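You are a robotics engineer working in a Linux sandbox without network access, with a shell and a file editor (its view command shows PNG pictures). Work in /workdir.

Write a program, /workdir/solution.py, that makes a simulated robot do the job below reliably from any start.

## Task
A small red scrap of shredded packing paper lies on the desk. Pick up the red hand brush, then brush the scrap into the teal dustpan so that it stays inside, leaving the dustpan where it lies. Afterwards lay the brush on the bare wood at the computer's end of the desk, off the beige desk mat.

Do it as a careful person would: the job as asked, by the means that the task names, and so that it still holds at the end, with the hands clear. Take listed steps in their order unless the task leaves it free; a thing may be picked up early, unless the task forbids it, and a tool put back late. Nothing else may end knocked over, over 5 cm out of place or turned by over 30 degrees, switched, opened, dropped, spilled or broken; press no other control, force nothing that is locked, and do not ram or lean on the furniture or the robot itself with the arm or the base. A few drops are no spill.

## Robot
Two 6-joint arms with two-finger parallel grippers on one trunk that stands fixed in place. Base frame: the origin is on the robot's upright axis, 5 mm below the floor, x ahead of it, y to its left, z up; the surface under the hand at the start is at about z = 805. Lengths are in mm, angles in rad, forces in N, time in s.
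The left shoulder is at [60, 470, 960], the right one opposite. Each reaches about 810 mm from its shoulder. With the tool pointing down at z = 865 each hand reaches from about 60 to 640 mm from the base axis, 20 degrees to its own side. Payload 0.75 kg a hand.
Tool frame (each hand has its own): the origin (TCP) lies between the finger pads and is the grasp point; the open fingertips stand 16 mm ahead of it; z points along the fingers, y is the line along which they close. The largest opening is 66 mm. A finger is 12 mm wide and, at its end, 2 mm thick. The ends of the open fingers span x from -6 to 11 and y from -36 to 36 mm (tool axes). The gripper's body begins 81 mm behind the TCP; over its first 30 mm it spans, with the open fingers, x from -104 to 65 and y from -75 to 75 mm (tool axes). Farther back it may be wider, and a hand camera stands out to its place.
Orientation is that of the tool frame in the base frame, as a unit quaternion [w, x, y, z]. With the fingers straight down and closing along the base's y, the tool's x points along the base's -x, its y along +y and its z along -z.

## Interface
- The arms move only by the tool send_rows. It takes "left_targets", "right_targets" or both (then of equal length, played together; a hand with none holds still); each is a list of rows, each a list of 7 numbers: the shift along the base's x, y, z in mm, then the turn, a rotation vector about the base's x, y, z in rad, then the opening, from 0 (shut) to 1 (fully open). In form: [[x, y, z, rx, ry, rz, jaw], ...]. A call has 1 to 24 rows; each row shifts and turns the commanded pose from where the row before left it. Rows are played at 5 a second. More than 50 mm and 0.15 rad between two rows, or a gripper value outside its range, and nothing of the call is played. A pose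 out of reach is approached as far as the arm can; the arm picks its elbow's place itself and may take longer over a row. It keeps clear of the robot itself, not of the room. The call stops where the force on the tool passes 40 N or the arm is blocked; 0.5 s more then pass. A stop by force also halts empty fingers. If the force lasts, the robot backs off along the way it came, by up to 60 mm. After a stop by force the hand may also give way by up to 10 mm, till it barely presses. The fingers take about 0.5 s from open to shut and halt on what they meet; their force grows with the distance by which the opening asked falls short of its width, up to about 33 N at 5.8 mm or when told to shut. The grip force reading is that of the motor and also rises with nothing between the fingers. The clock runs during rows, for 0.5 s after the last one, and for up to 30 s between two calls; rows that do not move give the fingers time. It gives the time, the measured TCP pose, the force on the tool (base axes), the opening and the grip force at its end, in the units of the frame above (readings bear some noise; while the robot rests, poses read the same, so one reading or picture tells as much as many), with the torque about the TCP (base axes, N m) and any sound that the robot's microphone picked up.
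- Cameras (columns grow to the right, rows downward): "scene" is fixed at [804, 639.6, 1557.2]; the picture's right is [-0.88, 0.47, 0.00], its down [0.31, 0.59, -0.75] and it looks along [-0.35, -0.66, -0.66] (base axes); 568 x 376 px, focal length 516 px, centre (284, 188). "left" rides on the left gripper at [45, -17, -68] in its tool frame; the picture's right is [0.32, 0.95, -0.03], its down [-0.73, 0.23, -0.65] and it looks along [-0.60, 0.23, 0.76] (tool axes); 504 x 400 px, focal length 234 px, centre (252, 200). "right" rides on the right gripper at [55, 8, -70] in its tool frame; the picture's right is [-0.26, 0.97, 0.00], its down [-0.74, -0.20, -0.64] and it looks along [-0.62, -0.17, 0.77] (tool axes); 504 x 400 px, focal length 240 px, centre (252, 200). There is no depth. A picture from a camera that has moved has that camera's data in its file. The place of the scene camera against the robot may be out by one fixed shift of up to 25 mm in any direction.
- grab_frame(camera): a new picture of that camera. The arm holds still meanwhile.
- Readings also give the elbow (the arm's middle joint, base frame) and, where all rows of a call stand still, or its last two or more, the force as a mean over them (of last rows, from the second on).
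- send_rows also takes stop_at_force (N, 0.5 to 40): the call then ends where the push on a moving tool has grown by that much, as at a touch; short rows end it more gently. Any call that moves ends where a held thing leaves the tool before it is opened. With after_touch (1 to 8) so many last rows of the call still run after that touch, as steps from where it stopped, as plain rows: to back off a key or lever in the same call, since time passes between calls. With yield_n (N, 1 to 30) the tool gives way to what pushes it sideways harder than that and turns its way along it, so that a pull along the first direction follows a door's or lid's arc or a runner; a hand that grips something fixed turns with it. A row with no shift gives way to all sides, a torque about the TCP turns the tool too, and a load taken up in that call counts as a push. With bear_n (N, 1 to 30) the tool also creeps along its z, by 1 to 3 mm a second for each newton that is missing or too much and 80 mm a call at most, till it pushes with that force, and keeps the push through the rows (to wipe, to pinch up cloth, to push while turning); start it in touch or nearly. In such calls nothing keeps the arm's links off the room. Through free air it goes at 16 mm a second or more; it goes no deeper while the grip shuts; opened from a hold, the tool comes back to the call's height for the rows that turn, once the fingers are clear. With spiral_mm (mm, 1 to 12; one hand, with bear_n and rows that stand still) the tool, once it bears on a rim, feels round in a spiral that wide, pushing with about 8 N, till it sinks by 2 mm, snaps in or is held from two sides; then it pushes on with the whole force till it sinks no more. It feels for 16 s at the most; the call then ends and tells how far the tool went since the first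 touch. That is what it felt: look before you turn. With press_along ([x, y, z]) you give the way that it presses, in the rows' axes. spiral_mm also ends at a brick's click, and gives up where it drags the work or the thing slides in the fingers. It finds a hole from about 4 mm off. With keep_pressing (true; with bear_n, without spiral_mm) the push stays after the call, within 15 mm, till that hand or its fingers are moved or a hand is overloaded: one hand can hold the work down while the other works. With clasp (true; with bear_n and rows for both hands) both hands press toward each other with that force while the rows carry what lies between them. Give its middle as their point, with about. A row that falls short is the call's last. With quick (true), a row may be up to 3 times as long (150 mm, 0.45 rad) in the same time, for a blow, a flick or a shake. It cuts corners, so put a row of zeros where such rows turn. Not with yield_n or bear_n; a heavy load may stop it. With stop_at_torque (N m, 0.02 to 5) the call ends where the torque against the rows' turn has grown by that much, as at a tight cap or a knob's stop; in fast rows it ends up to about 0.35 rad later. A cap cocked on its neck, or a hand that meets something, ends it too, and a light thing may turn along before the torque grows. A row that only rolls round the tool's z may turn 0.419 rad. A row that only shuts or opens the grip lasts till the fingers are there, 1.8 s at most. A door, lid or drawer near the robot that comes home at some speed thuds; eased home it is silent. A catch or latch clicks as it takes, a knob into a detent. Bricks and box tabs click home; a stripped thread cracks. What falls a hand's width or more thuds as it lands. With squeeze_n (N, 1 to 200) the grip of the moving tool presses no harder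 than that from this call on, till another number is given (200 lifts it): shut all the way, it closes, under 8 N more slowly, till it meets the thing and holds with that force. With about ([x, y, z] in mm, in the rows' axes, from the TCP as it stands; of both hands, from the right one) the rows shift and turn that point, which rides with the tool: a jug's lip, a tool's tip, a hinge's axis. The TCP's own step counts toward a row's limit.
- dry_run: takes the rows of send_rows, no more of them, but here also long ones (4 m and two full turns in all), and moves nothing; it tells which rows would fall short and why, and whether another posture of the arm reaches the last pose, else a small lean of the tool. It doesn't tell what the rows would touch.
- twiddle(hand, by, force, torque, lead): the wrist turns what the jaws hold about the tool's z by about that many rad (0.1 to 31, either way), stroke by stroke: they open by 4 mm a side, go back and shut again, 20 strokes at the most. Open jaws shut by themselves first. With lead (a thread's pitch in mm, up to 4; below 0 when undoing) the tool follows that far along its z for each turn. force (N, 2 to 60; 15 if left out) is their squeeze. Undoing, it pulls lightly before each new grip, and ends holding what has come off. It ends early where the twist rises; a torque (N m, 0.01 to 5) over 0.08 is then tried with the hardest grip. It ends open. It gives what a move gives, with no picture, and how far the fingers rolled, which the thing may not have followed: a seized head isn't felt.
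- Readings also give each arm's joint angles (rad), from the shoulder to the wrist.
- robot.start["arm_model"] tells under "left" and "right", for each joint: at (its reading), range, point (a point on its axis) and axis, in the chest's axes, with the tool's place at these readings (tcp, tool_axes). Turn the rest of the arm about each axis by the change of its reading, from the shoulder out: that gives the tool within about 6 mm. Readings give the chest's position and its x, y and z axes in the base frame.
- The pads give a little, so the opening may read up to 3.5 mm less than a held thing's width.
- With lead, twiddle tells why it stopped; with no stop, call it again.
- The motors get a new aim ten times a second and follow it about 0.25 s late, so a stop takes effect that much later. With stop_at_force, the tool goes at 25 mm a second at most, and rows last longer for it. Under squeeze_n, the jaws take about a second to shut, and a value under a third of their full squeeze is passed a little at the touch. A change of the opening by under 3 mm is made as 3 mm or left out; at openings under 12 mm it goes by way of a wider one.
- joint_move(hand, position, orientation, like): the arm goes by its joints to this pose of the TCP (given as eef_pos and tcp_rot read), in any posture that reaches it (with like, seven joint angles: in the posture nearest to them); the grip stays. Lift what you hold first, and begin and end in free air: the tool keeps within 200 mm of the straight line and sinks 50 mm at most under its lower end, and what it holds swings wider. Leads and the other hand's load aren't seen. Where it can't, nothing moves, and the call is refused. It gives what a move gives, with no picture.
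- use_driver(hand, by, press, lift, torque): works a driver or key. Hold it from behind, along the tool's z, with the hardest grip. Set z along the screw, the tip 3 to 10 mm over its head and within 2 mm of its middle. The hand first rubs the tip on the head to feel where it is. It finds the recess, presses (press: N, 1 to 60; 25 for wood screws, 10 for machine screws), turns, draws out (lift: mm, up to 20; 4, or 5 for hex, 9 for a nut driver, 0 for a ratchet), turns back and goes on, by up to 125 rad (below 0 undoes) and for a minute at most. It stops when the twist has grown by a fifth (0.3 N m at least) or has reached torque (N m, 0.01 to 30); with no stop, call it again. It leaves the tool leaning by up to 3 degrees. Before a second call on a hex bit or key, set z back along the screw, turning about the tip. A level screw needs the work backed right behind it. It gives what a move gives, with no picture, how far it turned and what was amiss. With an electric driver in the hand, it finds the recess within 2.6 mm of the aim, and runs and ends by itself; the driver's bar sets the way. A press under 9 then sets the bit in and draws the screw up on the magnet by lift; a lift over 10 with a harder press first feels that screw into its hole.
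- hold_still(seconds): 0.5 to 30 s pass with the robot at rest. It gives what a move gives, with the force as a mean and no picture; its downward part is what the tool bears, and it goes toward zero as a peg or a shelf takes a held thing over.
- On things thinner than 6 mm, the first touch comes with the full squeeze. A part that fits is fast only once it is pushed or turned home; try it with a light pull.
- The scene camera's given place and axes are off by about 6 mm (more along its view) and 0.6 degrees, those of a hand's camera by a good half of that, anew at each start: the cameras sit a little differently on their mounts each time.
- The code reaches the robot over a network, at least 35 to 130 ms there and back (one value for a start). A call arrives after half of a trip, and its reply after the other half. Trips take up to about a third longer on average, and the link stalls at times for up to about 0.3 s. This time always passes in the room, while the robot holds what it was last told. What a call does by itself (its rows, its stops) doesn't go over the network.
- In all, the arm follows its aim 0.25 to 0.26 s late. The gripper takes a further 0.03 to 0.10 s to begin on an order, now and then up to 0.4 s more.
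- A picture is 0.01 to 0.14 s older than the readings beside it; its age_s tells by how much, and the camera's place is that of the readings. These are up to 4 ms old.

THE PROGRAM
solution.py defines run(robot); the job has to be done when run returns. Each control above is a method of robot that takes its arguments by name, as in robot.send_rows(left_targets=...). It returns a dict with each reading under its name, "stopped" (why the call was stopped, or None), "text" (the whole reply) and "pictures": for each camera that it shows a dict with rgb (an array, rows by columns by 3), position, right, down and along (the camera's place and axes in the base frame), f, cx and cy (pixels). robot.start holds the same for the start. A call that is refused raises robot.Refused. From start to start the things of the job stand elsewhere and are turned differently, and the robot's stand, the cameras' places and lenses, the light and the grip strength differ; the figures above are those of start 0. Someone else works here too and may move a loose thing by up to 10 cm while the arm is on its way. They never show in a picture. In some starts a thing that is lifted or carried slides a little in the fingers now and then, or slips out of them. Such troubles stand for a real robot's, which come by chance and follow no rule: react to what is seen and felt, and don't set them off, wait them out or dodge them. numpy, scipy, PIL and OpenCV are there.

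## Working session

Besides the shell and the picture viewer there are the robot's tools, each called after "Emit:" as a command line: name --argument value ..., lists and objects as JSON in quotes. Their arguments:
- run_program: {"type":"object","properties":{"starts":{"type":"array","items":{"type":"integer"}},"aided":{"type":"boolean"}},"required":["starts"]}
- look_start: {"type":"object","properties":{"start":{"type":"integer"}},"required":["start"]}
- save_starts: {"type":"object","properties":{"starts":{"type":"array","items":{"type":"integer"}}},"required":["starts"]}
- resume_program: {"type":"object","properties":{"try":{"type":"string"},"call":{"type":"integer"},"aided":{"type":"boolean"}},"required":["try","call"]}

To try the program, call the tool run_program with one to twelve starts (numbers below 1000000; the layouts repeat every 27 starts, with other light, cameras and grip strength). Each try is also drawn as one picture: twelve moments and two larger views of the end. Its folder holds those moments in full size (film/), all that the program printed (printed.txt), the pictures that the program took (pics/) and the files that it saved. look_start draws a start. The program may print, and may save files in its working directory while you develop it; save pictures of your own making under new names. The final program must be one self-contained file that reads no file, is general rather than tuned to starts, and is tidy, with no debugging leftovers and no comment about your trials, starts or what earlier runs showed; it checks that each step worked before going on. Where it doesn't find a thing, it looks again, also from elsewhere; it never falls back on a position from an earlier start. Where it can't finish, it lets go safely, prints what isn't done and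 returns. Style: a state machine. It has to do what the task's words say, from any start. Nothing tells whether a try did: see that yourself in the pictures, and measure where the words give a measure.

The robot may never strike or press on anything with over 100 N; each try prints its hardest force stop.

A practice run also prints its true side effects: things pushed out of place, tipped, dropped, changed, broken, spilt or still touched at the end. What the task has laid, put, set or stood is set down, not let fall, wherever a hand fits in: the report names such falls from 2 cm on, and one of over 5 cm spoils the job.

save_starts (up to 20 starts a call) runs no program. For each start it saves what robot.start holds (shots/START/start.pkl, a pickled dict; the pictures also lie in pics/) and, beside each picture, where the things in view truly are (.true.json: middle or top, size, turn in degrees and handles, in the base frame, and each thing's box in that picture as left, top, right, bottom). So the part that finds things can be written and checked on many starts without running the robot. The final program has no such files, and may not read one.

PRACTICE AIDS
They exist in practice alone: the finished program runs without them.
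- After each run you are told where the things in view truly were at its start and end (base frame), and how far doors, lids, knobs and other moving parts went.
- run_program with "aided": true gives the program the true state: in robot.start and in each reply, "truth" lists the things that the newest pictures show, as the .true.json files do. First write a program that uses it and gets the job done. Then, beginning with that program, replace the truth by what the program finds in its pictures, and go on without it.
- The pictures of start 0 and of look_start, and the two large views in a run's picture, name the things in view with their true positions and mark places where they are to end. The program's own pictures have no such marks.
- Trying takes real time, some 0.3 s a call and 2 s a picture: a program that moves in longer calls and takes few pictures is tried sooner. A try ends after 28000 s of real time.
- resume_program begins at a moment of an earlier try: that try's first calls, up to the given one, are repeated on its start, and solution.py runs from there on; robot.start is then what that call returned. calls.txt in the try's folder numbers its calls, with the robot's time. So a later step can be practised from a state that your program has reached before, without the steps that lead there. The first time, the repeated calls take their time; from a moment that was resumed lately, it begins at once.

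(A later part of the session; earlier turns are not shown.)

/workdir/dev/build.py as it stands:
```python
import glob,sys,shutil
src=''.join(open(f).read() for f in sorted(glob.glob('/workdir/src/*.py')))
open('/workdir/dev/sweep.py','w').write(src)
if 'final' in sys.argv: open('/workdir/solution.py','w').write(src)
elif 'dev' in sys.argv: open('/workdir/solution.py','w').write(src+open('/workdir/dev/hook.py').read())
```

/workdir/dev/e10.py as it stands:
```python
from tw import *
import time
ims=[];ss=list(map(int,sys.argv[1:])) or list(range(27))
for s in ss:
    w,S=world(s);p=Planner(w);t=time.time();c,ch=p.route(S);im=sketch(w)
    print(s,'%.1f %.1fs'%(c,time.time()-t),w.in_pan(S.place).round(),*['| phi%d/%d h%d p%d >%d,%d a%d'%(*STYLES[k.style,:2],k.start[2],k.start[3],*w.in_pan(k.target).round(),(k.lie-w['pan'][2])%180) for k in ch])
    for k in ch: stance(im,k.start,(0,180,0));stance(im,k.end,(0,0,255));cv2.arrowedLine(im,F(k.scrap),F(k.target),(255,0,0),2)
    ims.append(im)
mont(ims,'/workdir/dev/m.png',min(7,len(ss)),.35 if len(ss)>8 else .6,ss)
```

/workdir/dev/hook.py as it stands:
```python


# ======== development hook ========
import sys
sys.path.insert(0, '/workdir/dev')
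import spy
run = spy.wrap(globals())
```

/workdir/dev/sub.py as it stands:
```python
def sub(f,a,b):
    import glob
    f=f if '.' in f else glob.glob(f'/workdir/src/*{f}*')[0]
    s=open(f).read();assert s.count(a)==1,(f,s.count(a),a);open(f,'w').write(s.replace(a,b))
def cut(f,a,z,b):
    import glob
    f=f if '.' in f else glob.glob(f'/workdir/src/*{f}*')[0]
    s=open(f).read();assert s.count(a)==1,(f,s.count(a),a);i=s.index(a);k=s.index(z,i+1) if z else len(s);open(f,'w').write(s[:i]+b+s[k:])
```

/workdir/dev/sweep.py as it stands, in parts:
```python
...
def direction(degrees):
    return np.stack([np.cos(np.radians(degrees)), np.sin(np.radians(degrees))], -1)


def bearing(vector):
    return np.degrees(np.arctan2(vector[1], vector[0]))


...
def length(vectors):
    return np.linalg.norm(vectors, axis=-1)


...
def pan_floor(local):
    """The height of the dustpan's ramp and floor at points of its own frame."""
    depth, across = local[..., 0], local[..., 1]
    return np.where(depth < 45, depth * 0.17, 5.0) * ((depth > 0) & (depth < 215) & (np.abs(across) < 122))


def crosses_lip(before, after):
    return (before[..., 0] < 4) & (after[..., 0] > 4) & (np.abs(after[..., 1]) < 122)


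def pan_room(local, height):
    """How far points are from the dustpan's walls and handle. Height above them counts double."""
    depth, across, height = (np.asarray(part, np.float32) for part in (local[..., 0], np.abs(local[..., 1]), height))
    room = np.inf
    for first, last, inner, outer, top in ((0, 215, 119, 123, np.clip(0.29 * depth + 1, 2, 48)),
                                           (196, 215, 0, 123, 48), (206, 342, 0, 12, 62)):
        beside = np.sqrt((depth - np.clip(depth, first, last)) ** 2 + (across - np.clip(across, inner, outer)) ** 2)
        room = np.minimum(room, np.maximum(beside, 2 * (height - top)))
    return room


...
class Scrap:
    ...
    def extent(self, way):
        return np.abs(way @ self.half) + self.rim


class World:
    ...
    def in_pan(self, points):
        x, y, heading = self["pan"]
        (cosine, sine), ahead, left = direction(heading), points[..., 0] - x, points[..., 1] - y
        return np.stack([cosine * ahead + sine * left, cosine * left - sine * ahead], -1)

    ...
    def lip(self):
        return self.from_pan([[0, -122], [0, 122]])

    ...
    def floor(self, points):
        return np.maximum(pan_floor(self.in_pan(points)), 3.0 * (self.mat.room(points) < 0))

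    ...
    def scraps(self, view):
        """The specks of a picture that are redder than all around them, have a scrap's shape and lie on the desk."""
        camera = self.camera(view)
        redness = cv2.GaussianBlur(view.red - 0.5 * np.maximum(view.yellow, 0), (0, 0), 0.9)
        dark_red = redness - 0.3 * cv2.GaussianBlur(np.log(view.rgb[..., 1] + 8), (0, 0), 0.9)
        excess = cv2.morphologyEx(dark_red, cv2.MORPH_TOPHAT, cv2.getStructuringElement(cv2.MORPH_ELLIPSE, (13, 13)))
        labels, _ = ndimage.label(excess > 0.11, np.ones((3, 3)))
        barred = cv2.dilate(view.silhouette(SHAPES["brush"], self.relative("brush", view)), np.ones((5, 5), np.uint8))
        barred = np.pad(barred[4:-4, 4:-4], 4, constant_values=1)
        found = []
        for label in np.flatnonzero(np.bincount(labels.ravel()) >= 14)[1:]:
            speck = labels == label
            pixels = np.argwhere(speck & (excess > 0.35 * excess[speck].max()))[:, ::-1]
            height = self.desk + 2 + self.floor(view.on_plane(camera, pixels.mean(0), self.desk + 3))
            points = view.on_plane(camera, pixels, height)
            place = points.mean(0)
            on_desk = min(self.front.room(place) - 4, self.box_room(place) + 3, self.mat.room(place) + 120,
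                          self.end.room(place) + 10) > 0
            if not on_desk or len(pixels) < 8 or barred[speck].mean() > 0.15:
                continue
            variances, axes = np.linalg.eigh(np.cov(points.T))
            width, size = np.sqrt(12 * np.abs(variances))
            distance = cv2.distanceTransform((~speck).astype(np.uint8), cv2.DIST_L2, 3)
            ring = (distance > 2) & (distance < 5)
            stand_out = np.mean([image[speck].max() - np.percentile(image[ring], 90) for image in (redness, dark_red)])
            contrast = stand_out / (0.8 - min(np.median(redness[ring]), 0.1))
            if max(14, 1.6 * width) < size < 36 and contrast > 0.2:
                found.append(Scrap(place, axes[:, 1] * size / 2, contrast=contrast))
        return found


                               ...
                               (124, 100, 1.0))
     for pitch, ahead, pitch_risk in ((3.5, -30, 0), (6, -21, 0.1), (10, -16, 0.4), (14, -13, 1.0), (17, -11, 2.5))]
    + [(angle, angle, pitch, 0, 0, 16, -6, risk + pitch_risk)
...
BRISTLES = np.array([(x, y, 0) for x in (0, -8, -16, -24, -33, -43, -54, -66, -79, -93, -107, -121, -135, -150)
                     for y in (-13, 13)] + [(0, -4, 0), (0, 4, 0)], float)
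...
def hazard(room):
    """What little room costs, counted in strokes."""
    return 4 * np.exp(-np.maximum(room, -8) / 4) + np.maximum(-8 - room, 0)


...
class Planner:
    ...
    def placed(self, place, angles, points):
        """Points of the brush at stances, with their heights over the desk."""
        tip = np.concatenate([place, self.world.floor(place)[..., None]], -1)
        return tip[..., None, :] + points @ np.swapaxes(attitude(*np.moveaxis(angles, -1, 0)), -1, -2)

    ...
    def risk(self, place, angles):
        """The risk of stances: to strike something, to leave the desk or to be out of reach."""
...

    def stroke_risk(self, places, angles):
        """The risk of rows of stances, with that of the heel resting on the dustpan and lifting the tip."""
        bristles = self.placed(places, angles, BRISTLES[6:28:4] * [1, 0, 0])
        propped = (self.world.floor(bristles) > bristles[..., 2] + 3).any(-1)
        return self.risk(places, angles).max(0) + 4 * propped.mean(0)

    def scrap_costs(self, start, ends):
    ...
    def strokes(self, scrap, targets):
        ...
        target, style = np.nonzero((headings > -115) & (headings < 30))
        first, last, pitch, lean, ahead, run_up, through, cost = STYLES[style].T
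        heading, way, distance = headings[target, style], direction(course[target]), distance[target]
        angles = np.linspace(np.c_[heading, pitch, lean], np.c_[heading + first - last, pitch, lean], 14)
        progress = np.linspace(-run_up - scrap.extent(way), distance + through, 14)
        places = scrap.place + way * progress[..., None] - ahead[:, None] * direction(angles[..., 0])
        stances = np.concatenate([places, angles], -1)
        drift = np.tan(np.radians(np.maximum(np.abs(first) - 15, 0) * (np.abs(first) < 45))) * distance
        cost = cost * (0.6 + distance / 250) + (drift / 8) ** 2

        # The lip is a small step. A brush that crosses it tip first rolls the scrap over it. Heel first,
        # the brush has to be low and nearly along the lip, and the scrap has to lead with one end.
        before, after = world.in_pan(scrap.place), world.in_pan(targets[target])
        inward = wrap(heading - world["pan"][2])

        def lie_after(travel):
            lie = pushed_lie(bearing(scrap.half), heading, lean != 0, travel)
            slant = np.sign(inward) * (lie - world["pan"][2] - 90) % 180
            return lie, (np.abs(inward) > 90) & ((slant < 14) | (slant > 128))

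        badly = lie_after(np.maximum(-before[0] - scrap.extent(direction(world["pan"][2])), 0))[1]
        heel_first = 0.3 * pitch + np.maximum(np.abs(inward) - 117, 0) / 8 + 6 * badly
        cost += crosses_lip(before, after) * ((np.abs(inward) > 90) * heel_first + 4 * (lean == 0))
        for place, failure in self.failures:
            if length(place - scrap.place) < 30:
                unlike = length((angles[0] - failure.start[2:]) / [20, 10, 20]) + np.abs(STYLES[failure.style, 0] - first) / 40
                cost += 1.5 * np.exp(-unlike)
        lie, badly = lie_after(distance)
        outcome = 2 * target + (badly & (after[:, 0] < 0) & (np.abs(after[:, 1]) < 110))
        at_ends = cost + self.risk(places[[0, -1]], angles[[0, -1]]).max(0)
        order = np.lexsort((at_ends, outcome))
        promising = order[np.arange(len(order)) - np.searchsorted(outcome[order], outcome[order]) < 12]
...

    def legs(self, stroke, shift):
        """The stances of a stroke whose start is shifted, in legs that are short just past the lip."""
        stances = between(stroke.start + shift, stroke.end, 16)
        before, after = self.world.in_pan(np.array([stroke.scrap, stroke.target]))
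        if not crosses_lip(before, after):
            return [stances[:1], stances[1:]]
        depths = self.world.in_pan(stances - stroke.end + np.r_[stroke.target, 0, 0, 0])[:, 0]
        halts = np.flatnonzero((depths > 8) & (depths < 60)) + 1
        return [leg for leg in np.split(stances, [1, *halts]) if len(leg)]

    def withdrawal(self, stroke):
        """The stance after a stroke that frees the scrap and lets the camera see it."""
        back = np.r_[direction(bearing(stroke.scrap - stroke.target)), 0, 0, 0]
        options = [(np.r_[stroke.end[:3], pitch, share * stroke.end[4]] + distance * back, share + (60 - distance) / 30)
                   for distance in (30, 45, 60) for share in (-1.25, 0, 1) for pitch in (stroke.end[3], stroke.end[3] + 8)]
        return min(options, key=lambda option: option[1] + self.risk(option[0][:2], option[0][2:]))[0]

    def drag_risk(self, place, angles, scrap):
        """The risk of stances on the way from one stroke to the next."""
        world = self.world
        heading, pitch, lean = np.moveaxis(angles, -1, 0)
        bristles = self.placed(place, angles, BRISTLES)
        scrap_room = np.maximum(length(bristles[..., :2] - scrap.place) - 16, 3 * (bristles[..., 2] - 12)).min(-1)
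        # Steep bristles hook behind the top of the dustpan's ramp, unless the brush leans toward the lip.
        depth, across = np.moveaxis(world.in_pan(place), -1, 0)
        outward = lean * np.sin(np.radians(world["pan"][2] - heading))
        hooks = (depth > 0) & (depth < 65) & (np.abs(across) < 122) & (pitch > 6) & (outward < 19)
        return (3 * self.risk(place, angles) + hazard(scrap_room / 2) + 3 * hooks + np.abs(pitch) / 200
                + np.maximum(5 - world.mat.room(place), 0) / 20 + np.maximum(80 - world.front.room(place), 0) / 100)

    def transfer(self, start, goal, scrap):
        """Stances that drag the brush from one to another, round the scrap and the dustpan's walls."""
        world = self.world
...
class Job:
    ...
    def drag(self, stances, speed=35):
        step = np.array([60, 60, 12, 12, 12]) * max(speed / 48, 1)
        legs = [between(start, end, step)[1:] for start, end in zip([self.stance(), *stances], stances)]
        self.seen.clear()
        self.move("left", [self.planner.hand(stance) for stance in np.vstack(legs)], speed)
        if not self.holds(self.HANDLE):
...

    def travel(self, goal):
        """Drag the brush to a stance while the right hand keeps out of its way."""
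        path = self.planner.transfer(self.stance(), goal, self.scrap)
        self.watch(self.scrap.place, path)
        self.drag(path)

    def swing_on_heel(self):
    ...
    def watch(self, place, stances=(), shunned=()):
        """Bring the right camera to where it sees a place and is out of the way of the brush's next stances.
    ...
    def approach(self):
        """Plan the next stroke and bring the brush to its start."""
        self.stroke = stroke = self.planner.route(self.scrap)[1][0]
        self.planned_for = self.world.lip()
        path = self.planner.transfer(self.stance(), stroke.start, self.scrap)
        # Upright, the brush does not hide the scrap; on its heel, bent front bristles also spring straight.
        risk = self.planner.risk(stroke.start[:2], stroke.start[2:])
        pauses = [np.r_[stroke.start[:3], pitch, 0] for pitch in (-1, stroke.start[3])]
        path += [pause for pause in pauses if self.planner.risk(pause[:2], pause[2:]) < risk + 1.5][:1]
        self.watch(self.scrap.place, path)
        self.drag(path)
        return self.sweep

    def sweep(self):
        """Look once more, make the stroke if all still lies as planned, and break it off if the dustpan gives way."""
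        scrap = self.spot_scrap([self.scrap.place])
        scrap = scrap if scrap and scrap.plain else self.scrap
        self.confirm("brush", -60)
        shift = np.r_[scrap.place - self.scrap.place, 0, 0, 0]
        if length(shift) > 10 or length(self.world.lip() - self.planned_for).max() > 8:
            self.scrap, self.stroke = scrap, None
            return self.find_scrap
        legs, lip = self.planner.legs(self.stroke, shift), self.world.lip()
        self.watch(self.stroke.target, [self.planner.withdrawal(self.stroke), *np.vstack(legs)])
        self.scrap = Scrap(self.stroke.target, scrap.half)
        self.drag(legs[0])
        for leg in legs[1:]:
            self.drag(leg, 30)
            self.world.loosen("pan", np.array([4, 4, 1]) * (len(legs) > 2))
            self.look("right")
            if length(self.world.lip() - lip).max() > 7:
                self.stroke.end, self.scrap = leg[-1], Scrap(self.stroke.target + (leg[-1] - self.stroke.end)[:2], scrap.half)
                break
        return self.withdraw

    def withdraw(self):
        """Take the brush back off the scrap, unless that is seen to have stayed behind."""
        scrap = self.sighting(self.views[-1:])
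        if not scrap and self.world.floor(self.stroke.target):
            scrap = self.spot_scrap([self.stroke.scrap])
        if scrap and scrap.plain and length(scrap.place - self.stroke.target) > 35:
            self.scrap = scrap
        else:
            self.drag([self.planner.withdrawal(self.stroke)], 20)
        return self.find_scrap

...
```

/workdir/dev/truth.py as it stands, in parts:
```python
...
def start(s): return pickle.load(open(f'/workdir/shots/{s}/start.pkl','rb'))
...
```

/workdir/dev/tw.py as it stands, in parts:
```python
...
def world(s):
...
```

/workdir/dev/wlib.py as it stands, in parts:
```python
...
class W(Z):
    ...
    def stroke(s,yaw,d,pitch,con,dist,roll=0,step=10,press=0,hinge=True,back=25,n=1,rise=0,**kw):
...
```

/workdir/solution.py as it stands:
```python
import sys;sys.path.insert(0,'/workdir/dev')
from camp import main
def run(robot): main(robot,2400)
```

```bash
cd /workdir/dev; python - <<'E'
from sub import *
sub('plan',"""((3.5, -30, 0), (6, -21, 0.1), (10, -16, 0.4), (14, -13, 1.0), (17, -11, 2.5))]""",
"""((2.5, -20, 0.2), (4, -27, 0), (6.5, -20, 0.1), (10, -16, 0.4), (14, -13, 1.0),
                                      (17, -11, 2.5))]""")
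cut('plan',"""        cost = cost * (0.6 + distance / 250) + (drift / 8) ** 2
""","""        before, after = world.in_pan(scrap.place)""","""        end_on = (lean == 0) & (scrap.extent(direction(heading + 90)) < 8)
        cost = cost * (0.6 + distance / 250) + (drift / 8) ** 2 + 1.5 * end_on

        # The lip is a small step, over which a low brush rolls the scrap. If the brush crosses it heel
        # first, it has to lie nearly along the lip, and the scrap has to lead with one end.
""")
sub('plan',"""        heel_first = 0.3 * pitch + np.maximum(np.abs(inward) - 117, 0) / 8 + 6 * badly
        cost += crosses_lip(before, after) * ((np.abs(inward) > 90) * heel_first + 4 * (lean == 0))
""","""        skew = np.maximum(np.abs(inward) - 90, 0)
        cost += crosses_lip(before, after) * (0.4 * np.maximum(pitch - 4, 0) + pitch * skew / 70 + 4 * (lean == 0)
                                              + np.maximum(skew - 25, 0) ** 2 / 60 + 3 * badly)
""")
sub('plan',"""        bristles = self.placed(places, angles, BRISTLES[6:28:4] * [1, 0, 0])
        propped = (self.world.floor(bristles) > bristles[..., 2] + 3).any(-1)
        return self.risk(places, angles).max(0) + 4 * propped.mean(0)
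""","""        return self.risk(places, angles).max(0) + 4 * (self.heel_room(places, angles) < -4.5).mean(0)
""")
sub('plan',"""    def stroke_risk(self""",'''    def heel_room(self, places, angles):
        """How high the rear bristles stay over the dustpan's ramp."""
        bristles = self.placed(places, angles, BRISTLES[10:28:2] * [1, 0, 0])
        return (bristles[..., 2] - pan_floor(self.world.in_pan(bristles))).min(-1)

    def stroke_risk(self''')
sub('plan',"""        return (3 * self.risk(place, angles) + hazard(scrap_room / 2) + 3 * hooks + np.abs(pitch) / 200
""","""        hooks |= self.heel_room(place, angles) < 1
        return (3 * self.risk(place, angles) + hazard(scrap_room / 2) + 3 * hooks + np.abs(pitch) / 200
""")
cut('plan',"    def withdrawal(self, stroke):","    def drag_risk(",'''    def withdrawal(self, stroke):
        """The stances after a stroke that free the scrap and then draw the tip back to let the camera see it."""
        end = stroke.end
        back, heelward = (np.r_[direction(way), 0, 0, 0] for way in (bearing(stroke.scrap - stroke.target), end[2] + 180))
        options = []
        for distance, retreat, steeper, share in itertools.product((22, 32, 45, 60), (0, 50 * bool(end[4])), (0, 6, 14), (-1.25, 0, 1)):
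            free = np.r_[end[:3], end[3] + steeper, share * end[4]] + distance * back
            stances = np.vstack([np.linspace(end, free, 3)[1], np.linspace(free, free + retreat * heelward, 4)])
            risks = self.risk(stances[:, :2], stances[:, 2:]) + self.hooks(stances[:, :2], stances[:, 2:])
            options.append((risks.mean() + risks[-1] + 0.4 * share + steeper / 50 + 12 / distance + max(80 - distance - retreat, 0) / 15,
                            stances[[1, -1]]))
        return min(options, key=lambda option: option[0])[1]

    def hooks(self, place, angles):
        """Whether the bristles may hook behind the top of the ramp: steep ones do, unless they lean toward the lip."""
        heading, pitch, lean = np.moveaxis(angles, -1, 0)
        depth, across = np.moveaxis(self.world.in_pan(place), -1, 0)
        outward = lean * np.sin(np.radians(self.world["pan"][2] - heading))
        steep = (depth > 0) & (depth < 65) & (np.abs(across) < 122) & (pitch > 6) & (outward < 19)
        return steep | (self.heel_room(place, angles) < 1)

''')
cut('plan',"""        heading, pitch, lean = np.moveaxis(angles, -1, 0)
        bristles = self.placed(place, angles, BRISTLES)""","                + np.maximum(5 - world.mat","""        bristles = self.placed(place, angles, BRISTLES)
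        scrap_room = np.maximum(length(bristles[..., :2] - scrap.place) - 16, 3 * (bristles[..., 2] - 12)).min(-1)
        return (3 * self.risk(place, angles) + hazard(scrap_room / 2) + 3 * self.hooks(place, angles) + np.abs(angles[..., 1]) / 200
""")
sub('job',"[self.planner.withdrawal(self.stroke), *np.vstack(legs)])","np.vstack([*legs, self.planner.withdrawal(self.stroke)]))")
sub('job',"self.drag([self.planner.withdrawal(self.stroke)], 20)","self.drag(self.planner.withdrawal(self.stroke), 20)")
cut('job',"        # Upright, the brush does not hide the scrap;","        self.watch(self.scrap.place, path)\n        self.drag(path)\n        return self.sweep","        path += self.planner.straightening(stroke.start)\n")
sub('plan',"    def legs(self, stroke, shift):",'''    def straightening(self, start):
        """Upright stances before a stroke in which bent front bristles spring straight: on the heel, or to and fro."""
        upright = np.r_[start[:4], 0]
        drawn_back = upright - np.r_[14 * direction(start[2]), 0, 0, 0]
        for stances in ([np.r_[start[:3], -1, 0]], [drawn_back, upright] * 3, [upright]):
            if self.risk(stances[0][:2], stances[0][2:]) < self.risk(start[:2], start[2:]) + 1.5 and \\
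                    self.heel_room(stances[0][:2], stances[0][2:]) > -4:
                return stances
        return []

    def legs(self, stroke, shift):''')
sub('world',"""            if max(14, 1.6 * width) < size < 36 and contrast > 0.2:
""","""            # The ramp is the only grey ground; elsewhere a speck in grey is a slit in one of the hands.
            on_ramp = (np.abs(self.in_pan(place) - [22, 0]) < [32, 125]).all()
            if max(14, 1.6 * width) < size < 36 and contrast > 0.2 and (on_ramp or grey[ring].mean() < 0.6):
""")
sub('world',"""        found = []
        for label in np.flatnonzero""","""        grey = view.masks["dark"] | (view.red + view.yellow < 0.1) & ~view.masks["teal"]
        found = []
        for label in np.flatnonzero""")
E
python build.py dev; python e10.py 2 3 13 16 19 23 24 25 | cut -c1-260
```

```text
2 13.0 17.6s [376. -89.] | phi112/88 h-63 p4 >300,-178 a37 | phi88/88 h-89 p4 >180,-178 a92 | phi0/0 h-6 p12 >-22,-160 a84 | phi-15/-15 h-67 p12 >-48,8 a23 | phi-100/-100 h-68 p2 >115,45 a23
3 36.1 7.3s [410. -62.] | phi100/100 h-68 p4 >255,-178 a177 | phi0/0 h-8 p12 >-15,-160 a86 | phi-66/-66 h-29 p2 >-15,-8 a86 | phi-112/-88 h-59 p4 >115,24 a125
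13 17.4 11.9s [ 381. -144.] | phi88/88 h-82 p4 >255,-178 a107 | phi0/0 h-13 p12 >-15,-160 a86 | phi-15/-15 h-70 p12 >-32,-92 a29 | phi-77/-77 h-70 p2 >115,45 a29
16 17.3 10.0s [ 346. -239.] | phi8/8 h-49 p12 >255,-160 a40 | phi8/8 h-8 p12 >-22,-160 a82 | phi-15/-15 h-66 p12 >-32,-92 a23 | phi-77/-77 h-60 p2 >115,45 a23
19 16.2 16.2s [347. -47.] | phi88/88 h-75 p6 >255,-70 a106 | phi88/88 h0 p10 >255,-178 a106 | phi0/0 h-5 p12 >-22,-160 a86 | phi-15/-15 h-68 p12 >-48,8 a23 | phi-100/-100 h-69 p2 >115,45 a23
23 28.9 20.3s [ 413. -102.] | phi88/88 h-83 p4 >255,-178 a117 | phi0/0 h-24 p12 >-15,-160 a86 | phi-66/-66 h-37 p17 >-32,-24 a86 | phi-88/-88 h-50 p10 >-15,8 a86 | phi-124/-100 h-69 p2 >115,24 a131
24 11.6 10.9s [ 306. -140.] | phi88/88 h-53 p4 >255,-178 a60 | phi0/0 h-5 p12 >-22,-160 a86 | phi-15/-15 h-68 p12 >-48,8 a23 | phi-100/-100 h-69 p2 >115,45 a23
25 52.0 4.4s [398.  -4.] | phi88/88 h-37 p6 >255,-178 a142 | phi0/0 h-6 p12 >-15,-146 a83 | phi-22/-22 h-68 p12 >-15,8 a22 | phi-22/-22 h-57 p12 >-22,45 a32 | phi-124/-100 h-56 p2 >115,45 a32
```

```bash
cd /workdir/dev; python - <<'E'
from sub import *
sub('world',"""        room = np.minimum(room, np.maximum(beside, 2 * (height - top)))""","""        room = np.minimum(room, np.where((beside < 5) & (height < top), height - top, np.maximum(beside, 2 * (height - top))))""")
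sub('world','''"""How far points are from the dustpan's walls and handle. Height above them counts double."""''','''"""How far points are from the dustpan's walls and handle, or how deep in them. Height above them counts double."""''')
E
python build.py dev; python e10.py 2 3 13 16 19 23 24 25 | cut -c1-260
```

```text
2 13.0 16.7s [376. -89.] | phi112/88 h-63 p4 >300,-178 a37 | phi88/88 h-89 p4 >180,-178 a92 | phi0/0 h-6 p12 >-22,-160 a84 | phi-15/-15 h-67 p12 >-48,8 a23 | phi-100/-100 h-68 p2 >115,45 a23
3 45.4 8.2s [410. -62.] | phi100/100 h-68 p4 >255,-178 a177 | phi0/0 h-11 p12 >-15,-146 a83 | phi-66/-66 h-29 p17 >-15,-45 a83 | phi-66/-66 h-65 p14 >24,8 a119 | phi-112/-88 h-50 p4 >115,45 a134
13 23.7 16.0s [ 381. -144.] | phi88/88 h-88 p4 >180,-178 a101 | phi0/0 h-18 p12 >-32,-146 a81 | phi-66/-66 h-41 p17 >-15,-8 a81 | phi-112/-112 h-64 p4 >115,24 a125
16 18.9 10.8s [ 346. -239.] | phi15/15 h-48 p12 >255,-178 a41 | phi8/8 h-14 p12 >-22,-146 a75 | phi-15/-15 h-70 p12 >-32,-24 a19 | phi-66/-66 h-43 p14 >-15,24 a19 | phi-100/-100 h-60 p2 >115,70 a19
19 16.2 15.4s [347. -47.] | phi88/88 h-75 p6 >255,-70 a106 | phi88/88 h0 p10 >255,-178 a106 | phi0/0 h-5 p12 >-22,-160 a86 | phi-15/-15 h-68 p12 >-48,8 a23 | phi-100/-100 h-69 p2 >115,45 a23
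23 28.9 20.6s [ 413. -102.] | phi88/88 h-83 p4 >255,-178 a117 | phi0/0 h-24 p12 >-15,-160 a86 | phi-66/-66 h-37 p17 >-32,-24 a86 | phi-88/-88 h-50 p10 >-15,8 a86 | phi-124/-100 h-69 p2 >115,24 a131
24 11.6 12.5s [ 306. -140.] | phi88/88 h-53 p4 >255,-178 a60 | phi0/0 h-5 p12 >-22,-160 a86 | phi-15/-15 h-68 p12 >-48,8 a23 | phi-100/-100 h-69 p2 >115,45 a23
25 52.0 4.1s [398.  -4.] | phi88/88 h-37 p6 >255,-178 a142 | phi0/0 h-6 p12 >-15,-146 a83 | phi-22/-22 h-68 p12 >-15,8 a22 | phi-22/-22 h-57 p12 >-22,45 a32 | phi-124/-100 h-56 p2 >115,45 a32
```

Emit:
run_program --starts '[272,273,283,286,316,293,294,295]' --aided true

```text
start 272: the program ran to its end; ended at 443 s after 168 calls; force stops 0; side effects: dustpan was pushed out of place; picture: runs/052_start272/film.png
truly, at the start (base frame, mm): hand brush middle [471.0, 200.0, 837.0], turned -90.0 degrees; paper shred middle [333.0, -1.0, 796.0], turned 36.0 degrees; dustpan top [574.0, -95.0, 800.0], turned -1.0 degrees; standing desk right end top [559.0, -61.0, 795.0], turned -90.0 degrees; dustpan middle [536.0, -94.0, 827.0], turned -1.0 degrees; computer glass door middle [552.0, -450.0, 920.0], turned to 0.0 degrees (shut 0.0, open 100.0); mouse middle [623.0, 320.0, 818.0], turned -102.0 degrees
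truly, at the end (base frame, mm): hand brush middle [557.0, -25.0, 834.0], turned -31.0 degrees; paper shred middle [422.0, -221.0, 800.0], turned 2.0 degrees; dustpan top [385.0, -231.0, 800.0], turned 45.0 degrees; standing desk right end top [559.0, -61.0, 795.0], turned -90.0 degrees; dustpan middle [358.0, -257.0, 827.0], turned 45.0 degrees; mouse middle [624.0, 320.0, 818.0], turned -102.0 degrees; mouse scroll wheel middle [651.0, 307.0, 825.0], turned to -0.0 degrees (shut 0.0, open 360.0); computer glass door middle [552.0, -450.0, 920.0], turned to 0.0 degrees (shut 0.0, open 100.0); mini radio tuning dial middle [860.0, 133.0, 1006.0], turned to 0.0 degrees (shut 0.0, open 270.0); mini radio power button middle [868.0, 122.0, 972.0], slid to -0.0 (shut 0.0, open 2.0)
truly, parts that move: computer glass door turns from 0 (shut) to 100 (open) degrees: 0 at the start, 0 to 0 on the way, 0 at the end; monitor power button slides from 0 (shut) to 2 (open) mm: -0 at the start, -0 to -0 on the way, -0 at the end; desk keyboard backspace key slides from 0 (shut) to 4 (open) mm: -0 at the start, -0 to -0 on the way, -0 at the end; mini radio tuning dial turns from 0 (shut) to 270 (open) degrees: 0 at the start, 0 to 0 on the way, 0 at the end; mini radio power button slides from 0 (shut) to 2 (open) mm: -0 at the start, -0 to -0 on the way, -0 at the end; desk keyboard second control key slides from 0 (shut) to 4 (open) mm: -0 at the start, -0 to -0 on the way, -0 at the end; desk keyboard menu key slides from 0 (shut) to 4 (open) mm: -0 at the start, -0 to -0 on the way, -0 at the end; desk keyboard second shift key slides from 0 (shut) to 4 (open) mm: -0 at the start, -0 to -0 on the way, -0 at the end
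strokes 10 troubles 0 t 442.6 wall 2270 cpu 172
   -> S[101 19]  TRUE S[101 20 a137 t0] dpan[-178 -163 46] berr[-1 1 z-1 y-0.3]

start 273: the program ran to its end; ended at 468 s after 198 calls; force stops 0; side effects: hand brush is still touched; picture: runs/052_start273/film.png
truly, at the start (base frame, mm): hand brush middle [458.0, 174.0, 845.0], turned -91.0 degrees; paper shred middle [339.0, -84.0, 804.0], turned -8.0 degrees; dustpan top [609.0, -170.0, 808.0], turned -5.0 degrees; standing desk right end top [543.0, -88.0, 803.0], turned -91.0 degrees; desk down button middle [274.0, -157.0, 740.0], slid to -0.0 (shut 0.0, open 2.0); desk sitting height button middle [274.0, -186.0, 740.0], slid to -0.0 (shut 0.0, open 2.0); desk up button middle [275.0, -128.0, 740.0], slid to -0.0 (shut 0.0, open 2.0); desk standing height button middle [273.0, -215.0, 740.0], slid to -0.0 (shut 0.0, open 2.0); mouse middle [612.0, 292.0, 826.0], turned -103.0 degrees; dustpan middle [571.0, -167.0, 835.0], turned -5.0 degrees; computer glass door middle [531.0, -477.0, 928.0], turned to 0.0 degrees (shut 0.0, open 100.0)
truly, at the end (base frame, mm): hand brush middle [638.0, -47.0, 887.0], turned -44.0 degrees; paper shred middle [721.0, -177.0, 804.0], turned 176.0 degrees; dustpan top [574.0, -190.0, 808.0], turned -4.0 degrees; standing desk right end top [543.0, -88.0, 803.0], turned -91.0 degrees; dustpan middle [536.0, -188.0, 835.0], turned -4.0 degrees; mouse middle [612.0, 292.0, 826.0], turned -103.0 degrees; mini radio tuning dial middle [847.0, 102.0, 1014.0], turned to 0.0 degrees (shut 0.0, open 270.0); computer glass door middle [531.0, -477.0, 928.0], turned to 0.0 degrees (shut 0.0, open 100.0); mini radio power button middle [854.0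, 91.0, 980.0], slid to -0.0 (shut 0.0, open 2.0); monitor power button middle [837.0, 206.0, 1014.0], slid to -0.0 (shut 0.0, open 2.0); mini radio middle [887.0, 125.0, 999.0], turned -91.0 degrees; keycap box middle [879.0, -80.0, 857.0], turned -94.0 degrees; spare keyboard middle [830.0, 256.0, 893.0], turned -91.0 degrees; toadstool figure middle [882.0, 125.0, 1102.0], turned -71.0 degrees; computer middle [760.0, -502.0, 913.0], turned -91.0 degrees
truly, parts that move: desk down button slides from 0 (shut) to 2 (open) mm: -0 at the start, -0 to -0 on the way, -0 at the end; desk sitting height button slides from 0 (shut) to 2 (open) mm: -0 at the start, -0 to -0 on the way, -0 at the end; desk up button slides from 0 (shut) to 2 (open) mm: -0 at the start, -0 to -0 on the way, -0 at the end; desk standing height button slides from 0 (shut) to 2 (open) mm: -0 at the start, -0 to -0 on the way, -0 at the end; computer glass door turns from 0 (shut) to 100 (open) degrees: 0 at the start, 0 to 0 on the way, 0 at the end; desk keyboard menu key slides from 0 (shut) to 4 (open) mm: -0 at the start, -0 to -0 on the way, -0 at the end; desk keyboard function key slides from 0 (shut) to 4 (open) mm: -0 at the start, -0 to -0 on the way, -0 at the end; monitor power button slides from 0 (shut) to 2 (open) mm: -0 at the start, -0 to -0 on the way, -0 at the end
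Trouble in uncover: the scrap is not in sight
strokes 8 troubles 1 t 468.2 wall 2400 cpu 174
)
    ~~~~~~~~~^^^^^^^^^^^^^^^^^^^^^^^^^^^^^^^^^^^^^^^^^^^^^^^^^^^^^^^^^^^^^^^^^^^^^^^^^^
  File "solution.py"

start 283: the program ran to its end; ended at 374 s after 108 calls; force stops 0; side effects: none; picture: runs/052_start283/film.png
truly, at the start (base frame, mm): hand brush middle [449.0, 126.0, 832.0], turned -95.0 degrees; paper shred middle [325.0, -43.0, 792.0], turned -66.0 degrees; dustpan top [544.0, -227.0, 795.0], turned -10.0 degrees; standing desk right end top [517.0, -142.0, 790.0], turned -95.0 degrees; dustpan middle [506.0, -221.0, 822.0], turned -10.0 degrees; computer glass door middle [481.0, -529.0, 916.0], turned to 0.0 degrees (shut 0.0, open 100.0); mouse middle [610.0, 234.0, 813.0], turned -107.0 degrees
truly, at the end (base frame, mm): hand brush middle [641.0, 37.0, 808.0], turned -84.0 degrees; paper shred middle [740.0, -278.0, 792.0], turned -141.0 degrees; dustpan top [553.0, -229.0, 795.0], turned -13.0 degrees; standing desk right end top [517.0, -142.0, 790.0], turned -95.0 degrees; mouse middle [610.0, 234.0, 813.0], turned -107.0 degrees; monitor power button middle [829.0, 134.0, 1002.0], slid to -0.0 (shut 0.0, open 2.0); spare keyboard middle [825.0, 184.0, 880.0], turned -95.0 degrees; mini radio tuning dial middle [833.0, 29.0, 1001.0], turned to 0.0 degrees (shut 0.0, open 270.0); mini radio middle [874.0, 50.0, 986.0], turned -95.0 degrees; dustpan middle [516.0, -221.0, 822.0], turned -13.0 degrees; toadstool figure middle [869.0, 50.0, 1090.0], turned -75.0 degrees; keycap box middle [850.0, -152.0, 844.0], turned -94.0 degrees; monitor middle [870.0, 411.0, 1180.0], turned to -0.0 degrees (shut -8.0, open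 8.0); desk mat middle [577.0, 516.0, 792.0], turned -95.0 degrees; computer glass door middle [481.0, -529.0, 916.0], turned to 0.0 degrees (shut 0.0, open 100.0)
truly, parts that move: computer glass door turns from 0 (shut) to 100 (open) degrees: 0 at the start, 0 to 0 on the way, 0 at the end; desk keyboard menu key slides from 0 (shut) to 4 (open) mm: -0 at the start, -0 to -0 on the way, -0 at the end; monitor power button slides from 0 (shut) to 2 (open) mm: -0 at the start, -0 to -0 on the way, -0 at the end; desk keyboard slash key slides from 0 (shut) to 4 (open) mm: -0 at the start, -0 to -0 on the way, -0 at the end; desk keyboard period key slides from 0 (shut) to 4 (open) mm: -0 at the start, -0 to -0 on the way, -0 at the end; mini radio tuning dial turns from 0 (shut) to 270 (open) degrees: 0 at the start, 0 to 0 on the way, 0 at the end; desk keyboard l key slides from 0 (shut) to 4 (open) mm: -0 at the start, -0 to -0 on the way, -0 at the end; desk keyboard k key slides from 0 (shut) to 4 (open) mm: -0 at the start, -0 to -0 on the way, -0 at the end
Trouble in approach: a pose is out of the left arm's reach
Trouble in approach: a pose is out of the left arm's reach
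Trouble in approach: a pose is out of the left arm's reach
Trouble in approach: left hand out of reach, approached as far as the arm can
Trouble in uncover: left hand out of reach, approached as far as the arm can
Trouble in approach: a pose is out of the left arm's reach
Trouble in approach: a pose is out of the left arm's reach
Trouble in approach: a pose is out of the left arm's reach
Trouble in lay_down: a pose is out of the left arm's reach
Not done: the scrap is not in the dustpan.
Not done: the brush has not been seen to lie on the bare wood.
strokes 6 troubles 9 t 374.1 wall 1922 cpu 241
LET_GO @104 t367

start 286: the program ran to its end; ended at 191 s after 93 calls; force stops 0; side effects: none; picture: runs/052_start286/film.png
truly, at the start (base frame, mm): hand brush middle [416.0, 133.0, 847.0], turned -93.0 degrees; paper shred middle [329.0, 21.0, 807.0], turned 57.0 degrees; dustpan top [541.0, -218.0, 811.0], turned 0.0 degrees; standing desk right end top [493.0, -132.0, 806.0], turned -93.0 degrees; dustpan middle [503.0, -218.0, 837.0], turned 0.0 degrees; mouse middle [573.0, 246.0, 829.0], turned -105.0 degrees; computer glass door middle [469.0, -520.0, 931.0], turned to 0.0 degrees (shut 0.0, open 100.0); mouse scroll wheel middle [601.0, 232.0, 836.0], turned to -0.0 degrees (shut 0.0, open 360.0); desk keyboard second control key middle [571.0, 393.0, 835.0], slid to -0.0 (shut 0.0, open 4.0); desk keyboard menu key middle [571.0, 417.0, 835.0], slid to -0.0 (shut 0.0, open 4.0); desk keyboard second shift key middle [590.0, 407.0, 835.0], slid to -0.0 (shut 0.0, open 4.0)
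truly, at the end (base frame, mm): hand brush middle [481.0, -15.0, 845.0], turned -2.0 degrees; paper shred middle [583.0, -243.0, 812.0], turned -17.0 degrees; dustpan top [541.0, -218.0, 811.0], turned 0.0 degrees; standing desk right end top [493.0, -132.0, 806.0], turned -93.0 degrees; dustpan middle [503.0, -218.0, 838.0], turned 0.0 degrees; computer glass door middle [469.0, -520.0, 931.0], turned to 0.0 degrees (shut 0.0, open 100.0); mouse middle [573.0, 246.0, 829.0], turned -105.0 degrees; mouse scroll wheel middle [601.0, 232.0, 836.0], turned to 0.0 degrees (shut 0.0, open 360.0); keycap box middle [830.0, -138.0, 860.0], turned -85.0 degrees; computer middle [697.0, -552.0, 916.0], turned -93.0 degrees; elephant plush middle [766.0, -522.0, 1242.0]; mini radio tuning dial middle [802.0, 49.0, 1017.0], turned to 0.0 degrees (shut 0.0, open 270.0); mini radio power button middle [810.0, 38.0, 983.0], slid to -0.0 (shut 0.0, open 2.0)
truly, parts that move: computer glass door turns from 0 (shut) to 100 (open) degrees: 0 at the start, 0 to 0 on the way, 0 at the end; mouse scroll wheel turns from 0 (shut) to 360 (open) degrees: -0 at the start, -0 to -0 on the way, 0 at the end; desk keyboard second control key slides from 0 (shut) to 4 (open) mm: -0 at the start, -0 to -0 on the way, -0 at the end; desk keyboard menu key slides from 0 (shut) to 4 (open) mm: -0 at the start, -0 to -0 on the way, -0 at the end; desk keyboard second shift key slides from 0 (shut) to 4 (open) mm: -0 at the start, -0 to -0 on the way, -0 at the end; monitor power button slides from 0 (shut) to 2 (open) mm: -0 at the start, -0 to -0 on the way, -0 at the end; mini radio tuning dial turns from 0 (shut) to 270 (open) degrees: 0 at the start, 0 to 0 on the way, 0 at the end; desk keyboard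 slash key slides from 0 (shut) to 4 (open) mm: -0 at the start, -0 to -0 on the way, -0 at the end
strokes 5 troubles 0 t 190.8 wall 830 cpu 66
   -> S[93 25]  TRUE S[92 25 a163 t0] dpan[0 0 0] berr[-1 -1 z1 y0.0]

start 316: the program ran to its end; ended at 230 s after 104 calls; force stops 0; side effects: none; picture: runs/052_start316/film.png
truly, at the start (base frame, mm): hand brush middle [418.0, 144.0, 839.0], turned -95.0 degrees; dustpan top [494.0, -204.0, 802.0], turned -2.0 degrees; standing desk right end top [485.0, -123.0, 797.0], turned -95.0 degrees; dustpan middle [456.0, -203.0, 829.0], turned -2.0 degrees; computer glass door middle [447.0, -511.0, 922.0], turned to 0.0 degrees (shut 0.0, open 100.0); mouse middle [580.0, 251.0, 820.0], turned -107.0 degrees
truly, at the end (base frame, mm): hand brush middle [482.0, -4.0, 836.0], turned -4.0 degrees; paper shred middle [502.0, -234.0, 803.0], turned 24.0 degrees; dustpan top [492.0, -204.0, 802.0], turned -2.0 degrees; standing desk right end top [485.0, -123.0, 797.0], turned -95.0 degrees; dustpan middle [455.0, -202.0, 829.0], turned -2.0 degrees; computer glass door middle [447.0, -511.0, 922.0], turned to 0.0 degrees (shut 0.0, open 100.0); mouse middle [580.0, 251.0, 820.0], turned -107.0 degrees; mini radio tuning dial middle [801.0, 46.0, 1008.0], turned to 0.0 degrees (shut 0.0, open 270.0); mini radio power button middle [808.0, 34.0, 974.0], slid to -0.0 (shut 0.0, open 2.0)
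truly, parts that move: computer glass door turns from 0 (shut) to 100 (open) degrees: 0 at the start, 0 to 0 on the way, 0 at the end; desk keyboard second shift key slides from 0 (shut) to 4 (open) mm: -0 at the start, -0 to -0 on the way, -0 at the end; monitor power button slides from 0 (shut) to 2 (open) mm: -0 at the start, -0 to -0 on the way, -0 at the end; desk keyboard enter key slides from 0 (shut) to 4 (open) mm: -0 at the start, -0 to -0 on the way, -0 at the end; mini radio tuning dial turns from 0 (shut) to 270 (open) degrees: 0 at the start, 0 to 0 on the way, 0 at the end; desk keyboard close-bracket key slides from 0 (shut) to 4 (open) mm: -0 at the start, -0 to -0 on the way, -0 at the end; desk keyboard quote key slides from 0 (shut) to 4 (open) mm: -0 at the start, -0 to -0 on the way, -0 at the end; mini radio power button slides from 0 (shut) to 2 (open) mm: -0 at the start, -0 to -0 on the way, -0 at the end
strokes 6 troubles 0 t 229.6 wall 1026 cpu 89
   -> S[125 31]  TRUE S[123 30 a26 t0] dpan[-1 1 0] berr[0 0 z0 y0.4]

start 293: the program ran to its end; ended at 473 s after 154 calls; force stops 0; side effects: hand brush is still touched; picture: runs/052_start293/film.png
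truly, at the start (base frame, mm): hand brush middle [442.0, 166.0, 840.0], turned -93.0 degrees; paper shred middle [322.0, 22.0, 799.0], turned 75.0 degrees; dustpan top [546.0, -173.0, 803.0], turned -21.0 degrees; standing desk right end top [520.0, -98.0, 798.0], turned -93.0 degrees; dustpan middle [511.0, -160.0, 830.0], turned -21.0 degrees; mouse middle [599.0, 280.0, 821.0], turned -105.0 degrees; computer glass door middle [497.0, -487.0, 923.0], turned to 0.0 degrees (shut 0.0, open 100.0)
truly, at the end (base frame, mm): hand brush middle [635.0, -144.0, 859.0], turned -53.0 degrees; paper shred middle [673.0, -227.0, 799.0], turned 73.0 degrees; dustpan top [546.0, -174.0, 803.0], turned -21.0 degrees; standing desk right end top [520.0, -98.0, 798.0], turned -93.0 degrees; dustpan middle [510.0, -161.0, 830.0], turned -21.0 degrees; keycap box middle [856.0, -108.0, 852.0], turned -99.0 degrees; computer glass door middle [497.0, -487.0, 923.0], turned to 0.0 degrees (shut 0.0, open 100.0); mini radio tuning dial middle [829.0, 83.0, 1009.0], turned to 0.0 degrees (shut 0.0, open 270.0); mouse middle [599.0, 280.0, 821.0], turned -105.0 degrees; mini radio middle [870.0, 105.0, 994.0], turned -93.0 degrees; spare keyboard middle [816.0, 238.0, 888.0], turned -93.0 degrees; toadstool figure middle [865.0, 105.0, 1097.0], turned -73.0 degrees
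truly, parts that move: computer glass door turns from 0 (shut) to 100 (open) degrees: 0 at the start, 0 to 0 on the way, 0 at the end; desk keyboard second control key slides from 0 (shut) to 4 (open) mm: -0 at the start, -0 to -0 on the way, -0 at the end; desk keyboard second shift key slides from 0 (shut) to 4 (open) mm: -0 at the start, -0 to -0 on the way, -0 at the end; desk keyboard menu key slides from 0 (shut) to 4 (open) mm: -0 at the start, -0 to -0 on the way, -0 at the end; desk keyboard enter key slides from 0 (shut) to 4 (open) mm: -0 at the start, -0 to -0 on the way, -0 at the end; desk keyboard function key slides from 0 (shut) to 4 (open) mm: -0 at the start, -0 to -0 on the way, -0 at the end; desk keyboard backslash key slides from 0 (shut) to 4 (open) mm: -0 at the start, -0 to -0 on the way, -0 at the end; mini radio tuning dial turns from 0 (shut) to 270 (open) degrees: 0 at the start, 0 to 0 on the way, 0 at the end
Trouble in approach: left hand out of reach, approached as far as the arm can
strokes 10 troubles 1 t 473.1 wall 2411 cpu 251
)
    ~~~~~~~~~^^^^^^^^^^^^^^^^^^^^^^^^^^^^^^^^^^^^^^^^^^^^^^^^^^^^^^^^^^^^^^^^^^^^^^^^^^
  File "solution.py"

start 294: the program ran to its end; ended at 236 s after 111 calls; force stops 0; side effects: none; picture: runs/052_start294/film.png
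truly, at the start (base frame, mm): hand brush middle [450.0, 259.0, 838.0], turned -88.0 degrees; paper shred middle [407.0, 94.0, 797.0], turned -122.0 degrees; dustpan top [575.0, -52.0, 801.0], turned -2.0 degrees; standing desk right end top [550.0, 2.0, 796.0], turned -88.0 degrees; desk down button middle [287.0, -83.0, 733.0], slid to -0.0 (shut 0.0, open 2.0); desk up button middle [285.0, -54.0, 733.0], slid to -0.0 (shut 0.0, open 2.0); desk sitting height button middle [288.0, -112.0, 733.0], slid to -0.0 (shut 0.0, open 2.0); desk standing height button middle [289.0, -141.0, 733.0], slid to -0.0 (shut 0.0, open 2.0); dustpan middle [537.0, -51.0, 827.0], turned -2.0 degrees; computer glass door middle [562.0, -387.0, 921.0], turned to 0.0 degrees (shut 0.0, open 100.0)
truly, at the end (base frame, mm): hand brush middle [515.0, 133.0, 835.0], turned 2.0 degrees; paper shred middle [584.0, -129.0, 801.0], turned 72.0 degrees; dustpan top [575.0, -52.0, 801.0], turned -2.0 degrees; standing desk right end top [550.0, 2.0, 796.0], turned -88.0 degrees; dustpan middle [537.0, -51.0, 828.0], turned -2.0 degrees; computer glass door middle [562.0, -387.0, 921.0], turned to 0.0 degrees (shut 0.0, open 100.0); mouse middle [597.0, 385.0, 819.0], turned -100.0 degrees; mouse scroll wheel middle [625.0, 374.0, 826.0], turned to -0.0 degrees (shut 0.0, open 360.0); mini radio tuning dial middle [842.0, 210.0, 1007.0], turned to 0.0 degrees (shut 0.0, open 270.0)
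truly, parts that move: desk down button slides from 0 (shut) to 2 (open) mm: -0 at the start, -0 to -0 on the way, -0 at the end; desk up button slides from 0 (shut) to 2 (open) mm: -0 at the start, -0 to -0 on the way, -0 at the end; desk sitting height button slides from 0 (shut) to 2 (open) mm: -0 at the start, -0 to -0 on the way, -0 at the end; desk standing height button slides from 0 (shut) to 2 (open) mm: -0 at the start, -0 to -0 on the way, -0 at the end; computer glass door turns from 0 (shut) to 100 (open) degrees: 0 at the start, 0 to 0 on the way, 0 at the end; mouse scroll wheel turns from 0 (shut) to 360 (open) degrees: 0 at the start, 0 to 0 on the way, -0 at the end; desk keyboard enter key slides from 0 (shut) to 4 (open) mm: -0 at the start, -0 to -0 on the way, -0 at the end; desk keyboard backslash key slides from 0 (shut) to 4 (open) mm: -0 at the start, -0 to -0 on the way, -0 at the end
strokes 6 troubles 0 t 235.4 wall 1066 cpu 61
   -> S[121 77]  TRUE S[122 76 a74 t0] dpan[0 0 0] berr[2 1 z1 y0.4]

start 295: the program ran to its end; ended at 368 s after 158 calls; force stops 0; side effects: dustpan was pushed out of place; picture: runs/052_start295/film.png
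truly, at the start (base frame, mm): hand brush middle [417.0, 164.0, 847.0], turned -90.0 degrees; paper shred middle [323.0, -169.0, 807.0], turned -1.0 degrees; dustpan top [587.0, -173.0, 810.0], turned 0.0 degrees; standing desk right end top [506.0, -98.0, 805.0], turned -90.0 degrees; dustpan middle [549.0, -173.0, 837.0], turned 0.0 degrees; computer glass door middle [498.0, -487.0, 930.0], turned to 0.0 degrees (shut 0.0, open 100.0); mouse middle [570.0, 283.0, 828.0], turned -102.0 degrees; desk keyboard second control key middle [561.0, 430.0, 835.0], slid to -0.0 (shut 0.0, open 4.0)
truly, at the end (base frame, mm): 
truly, parts that move: computer glass door turns from 0 (shut) to 100 (open) degrees: 0 at the start, 0 to 0 on the way, 0 at the end; desk keyboard second control key slides from 0 (shut) to 4 (open) mm: -0 at the start, -0 to -0 on the way, -0 at the end; desk keyboard menu key slides from 0 (shut) to 4 (open) mm: -0 at the start, -0 to -0 on the way, -0 at the end; desk keyboard second shift key slides from 0 (shut) to 4 (open) mm: -0 at the start, -0 to -0 on the way, -0 at the end; desk keyboard enter key slides from 0 (shut) to 4 (open) mm: -0 at the start, -0 to -0 on the way, -0 at the end; desk keyboard backslash key slides from 0 (shut) to 4 (open) mm: -0 at the start, -0 to -0 on the way, -0 at the end; mini radio tuning dial turns from 0 (shut) to 270 (open) degrees: 0 at the start, 0 to 0 on the way, 0 at the end; desk keyboard function key slides from 0 (shut) to 4 (open) mm: -0 at the start, -0 to -0 on the way, -0 at the end
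Trouble in approach: a pose is out of the left arm's reach
Trouble in approach: a pose is out of the left arm's reach
Trouble in approach: a pose is out of the left arm's reach
Trouble in approach: a pose is out of the left arm's reach
Trouble in approach: a pose is out of the left arm's reach
Trouble in approach: left hand out of reach, approached as far as the arm can
Trouble in approach: a pose is out of the left arm's reach
Trouble in approach: left hand out of reach, approached as far as the arm can
Trouble in inspect: the brush does not stand where it was laid
Not done: the scrap is not in the dustpan.
Not done: the brush has not been seen to lie on the bare wood.
strokes 6 troubles 9 t 367.8 wall 1831 cpu 143
LET_GO @157 t366
```

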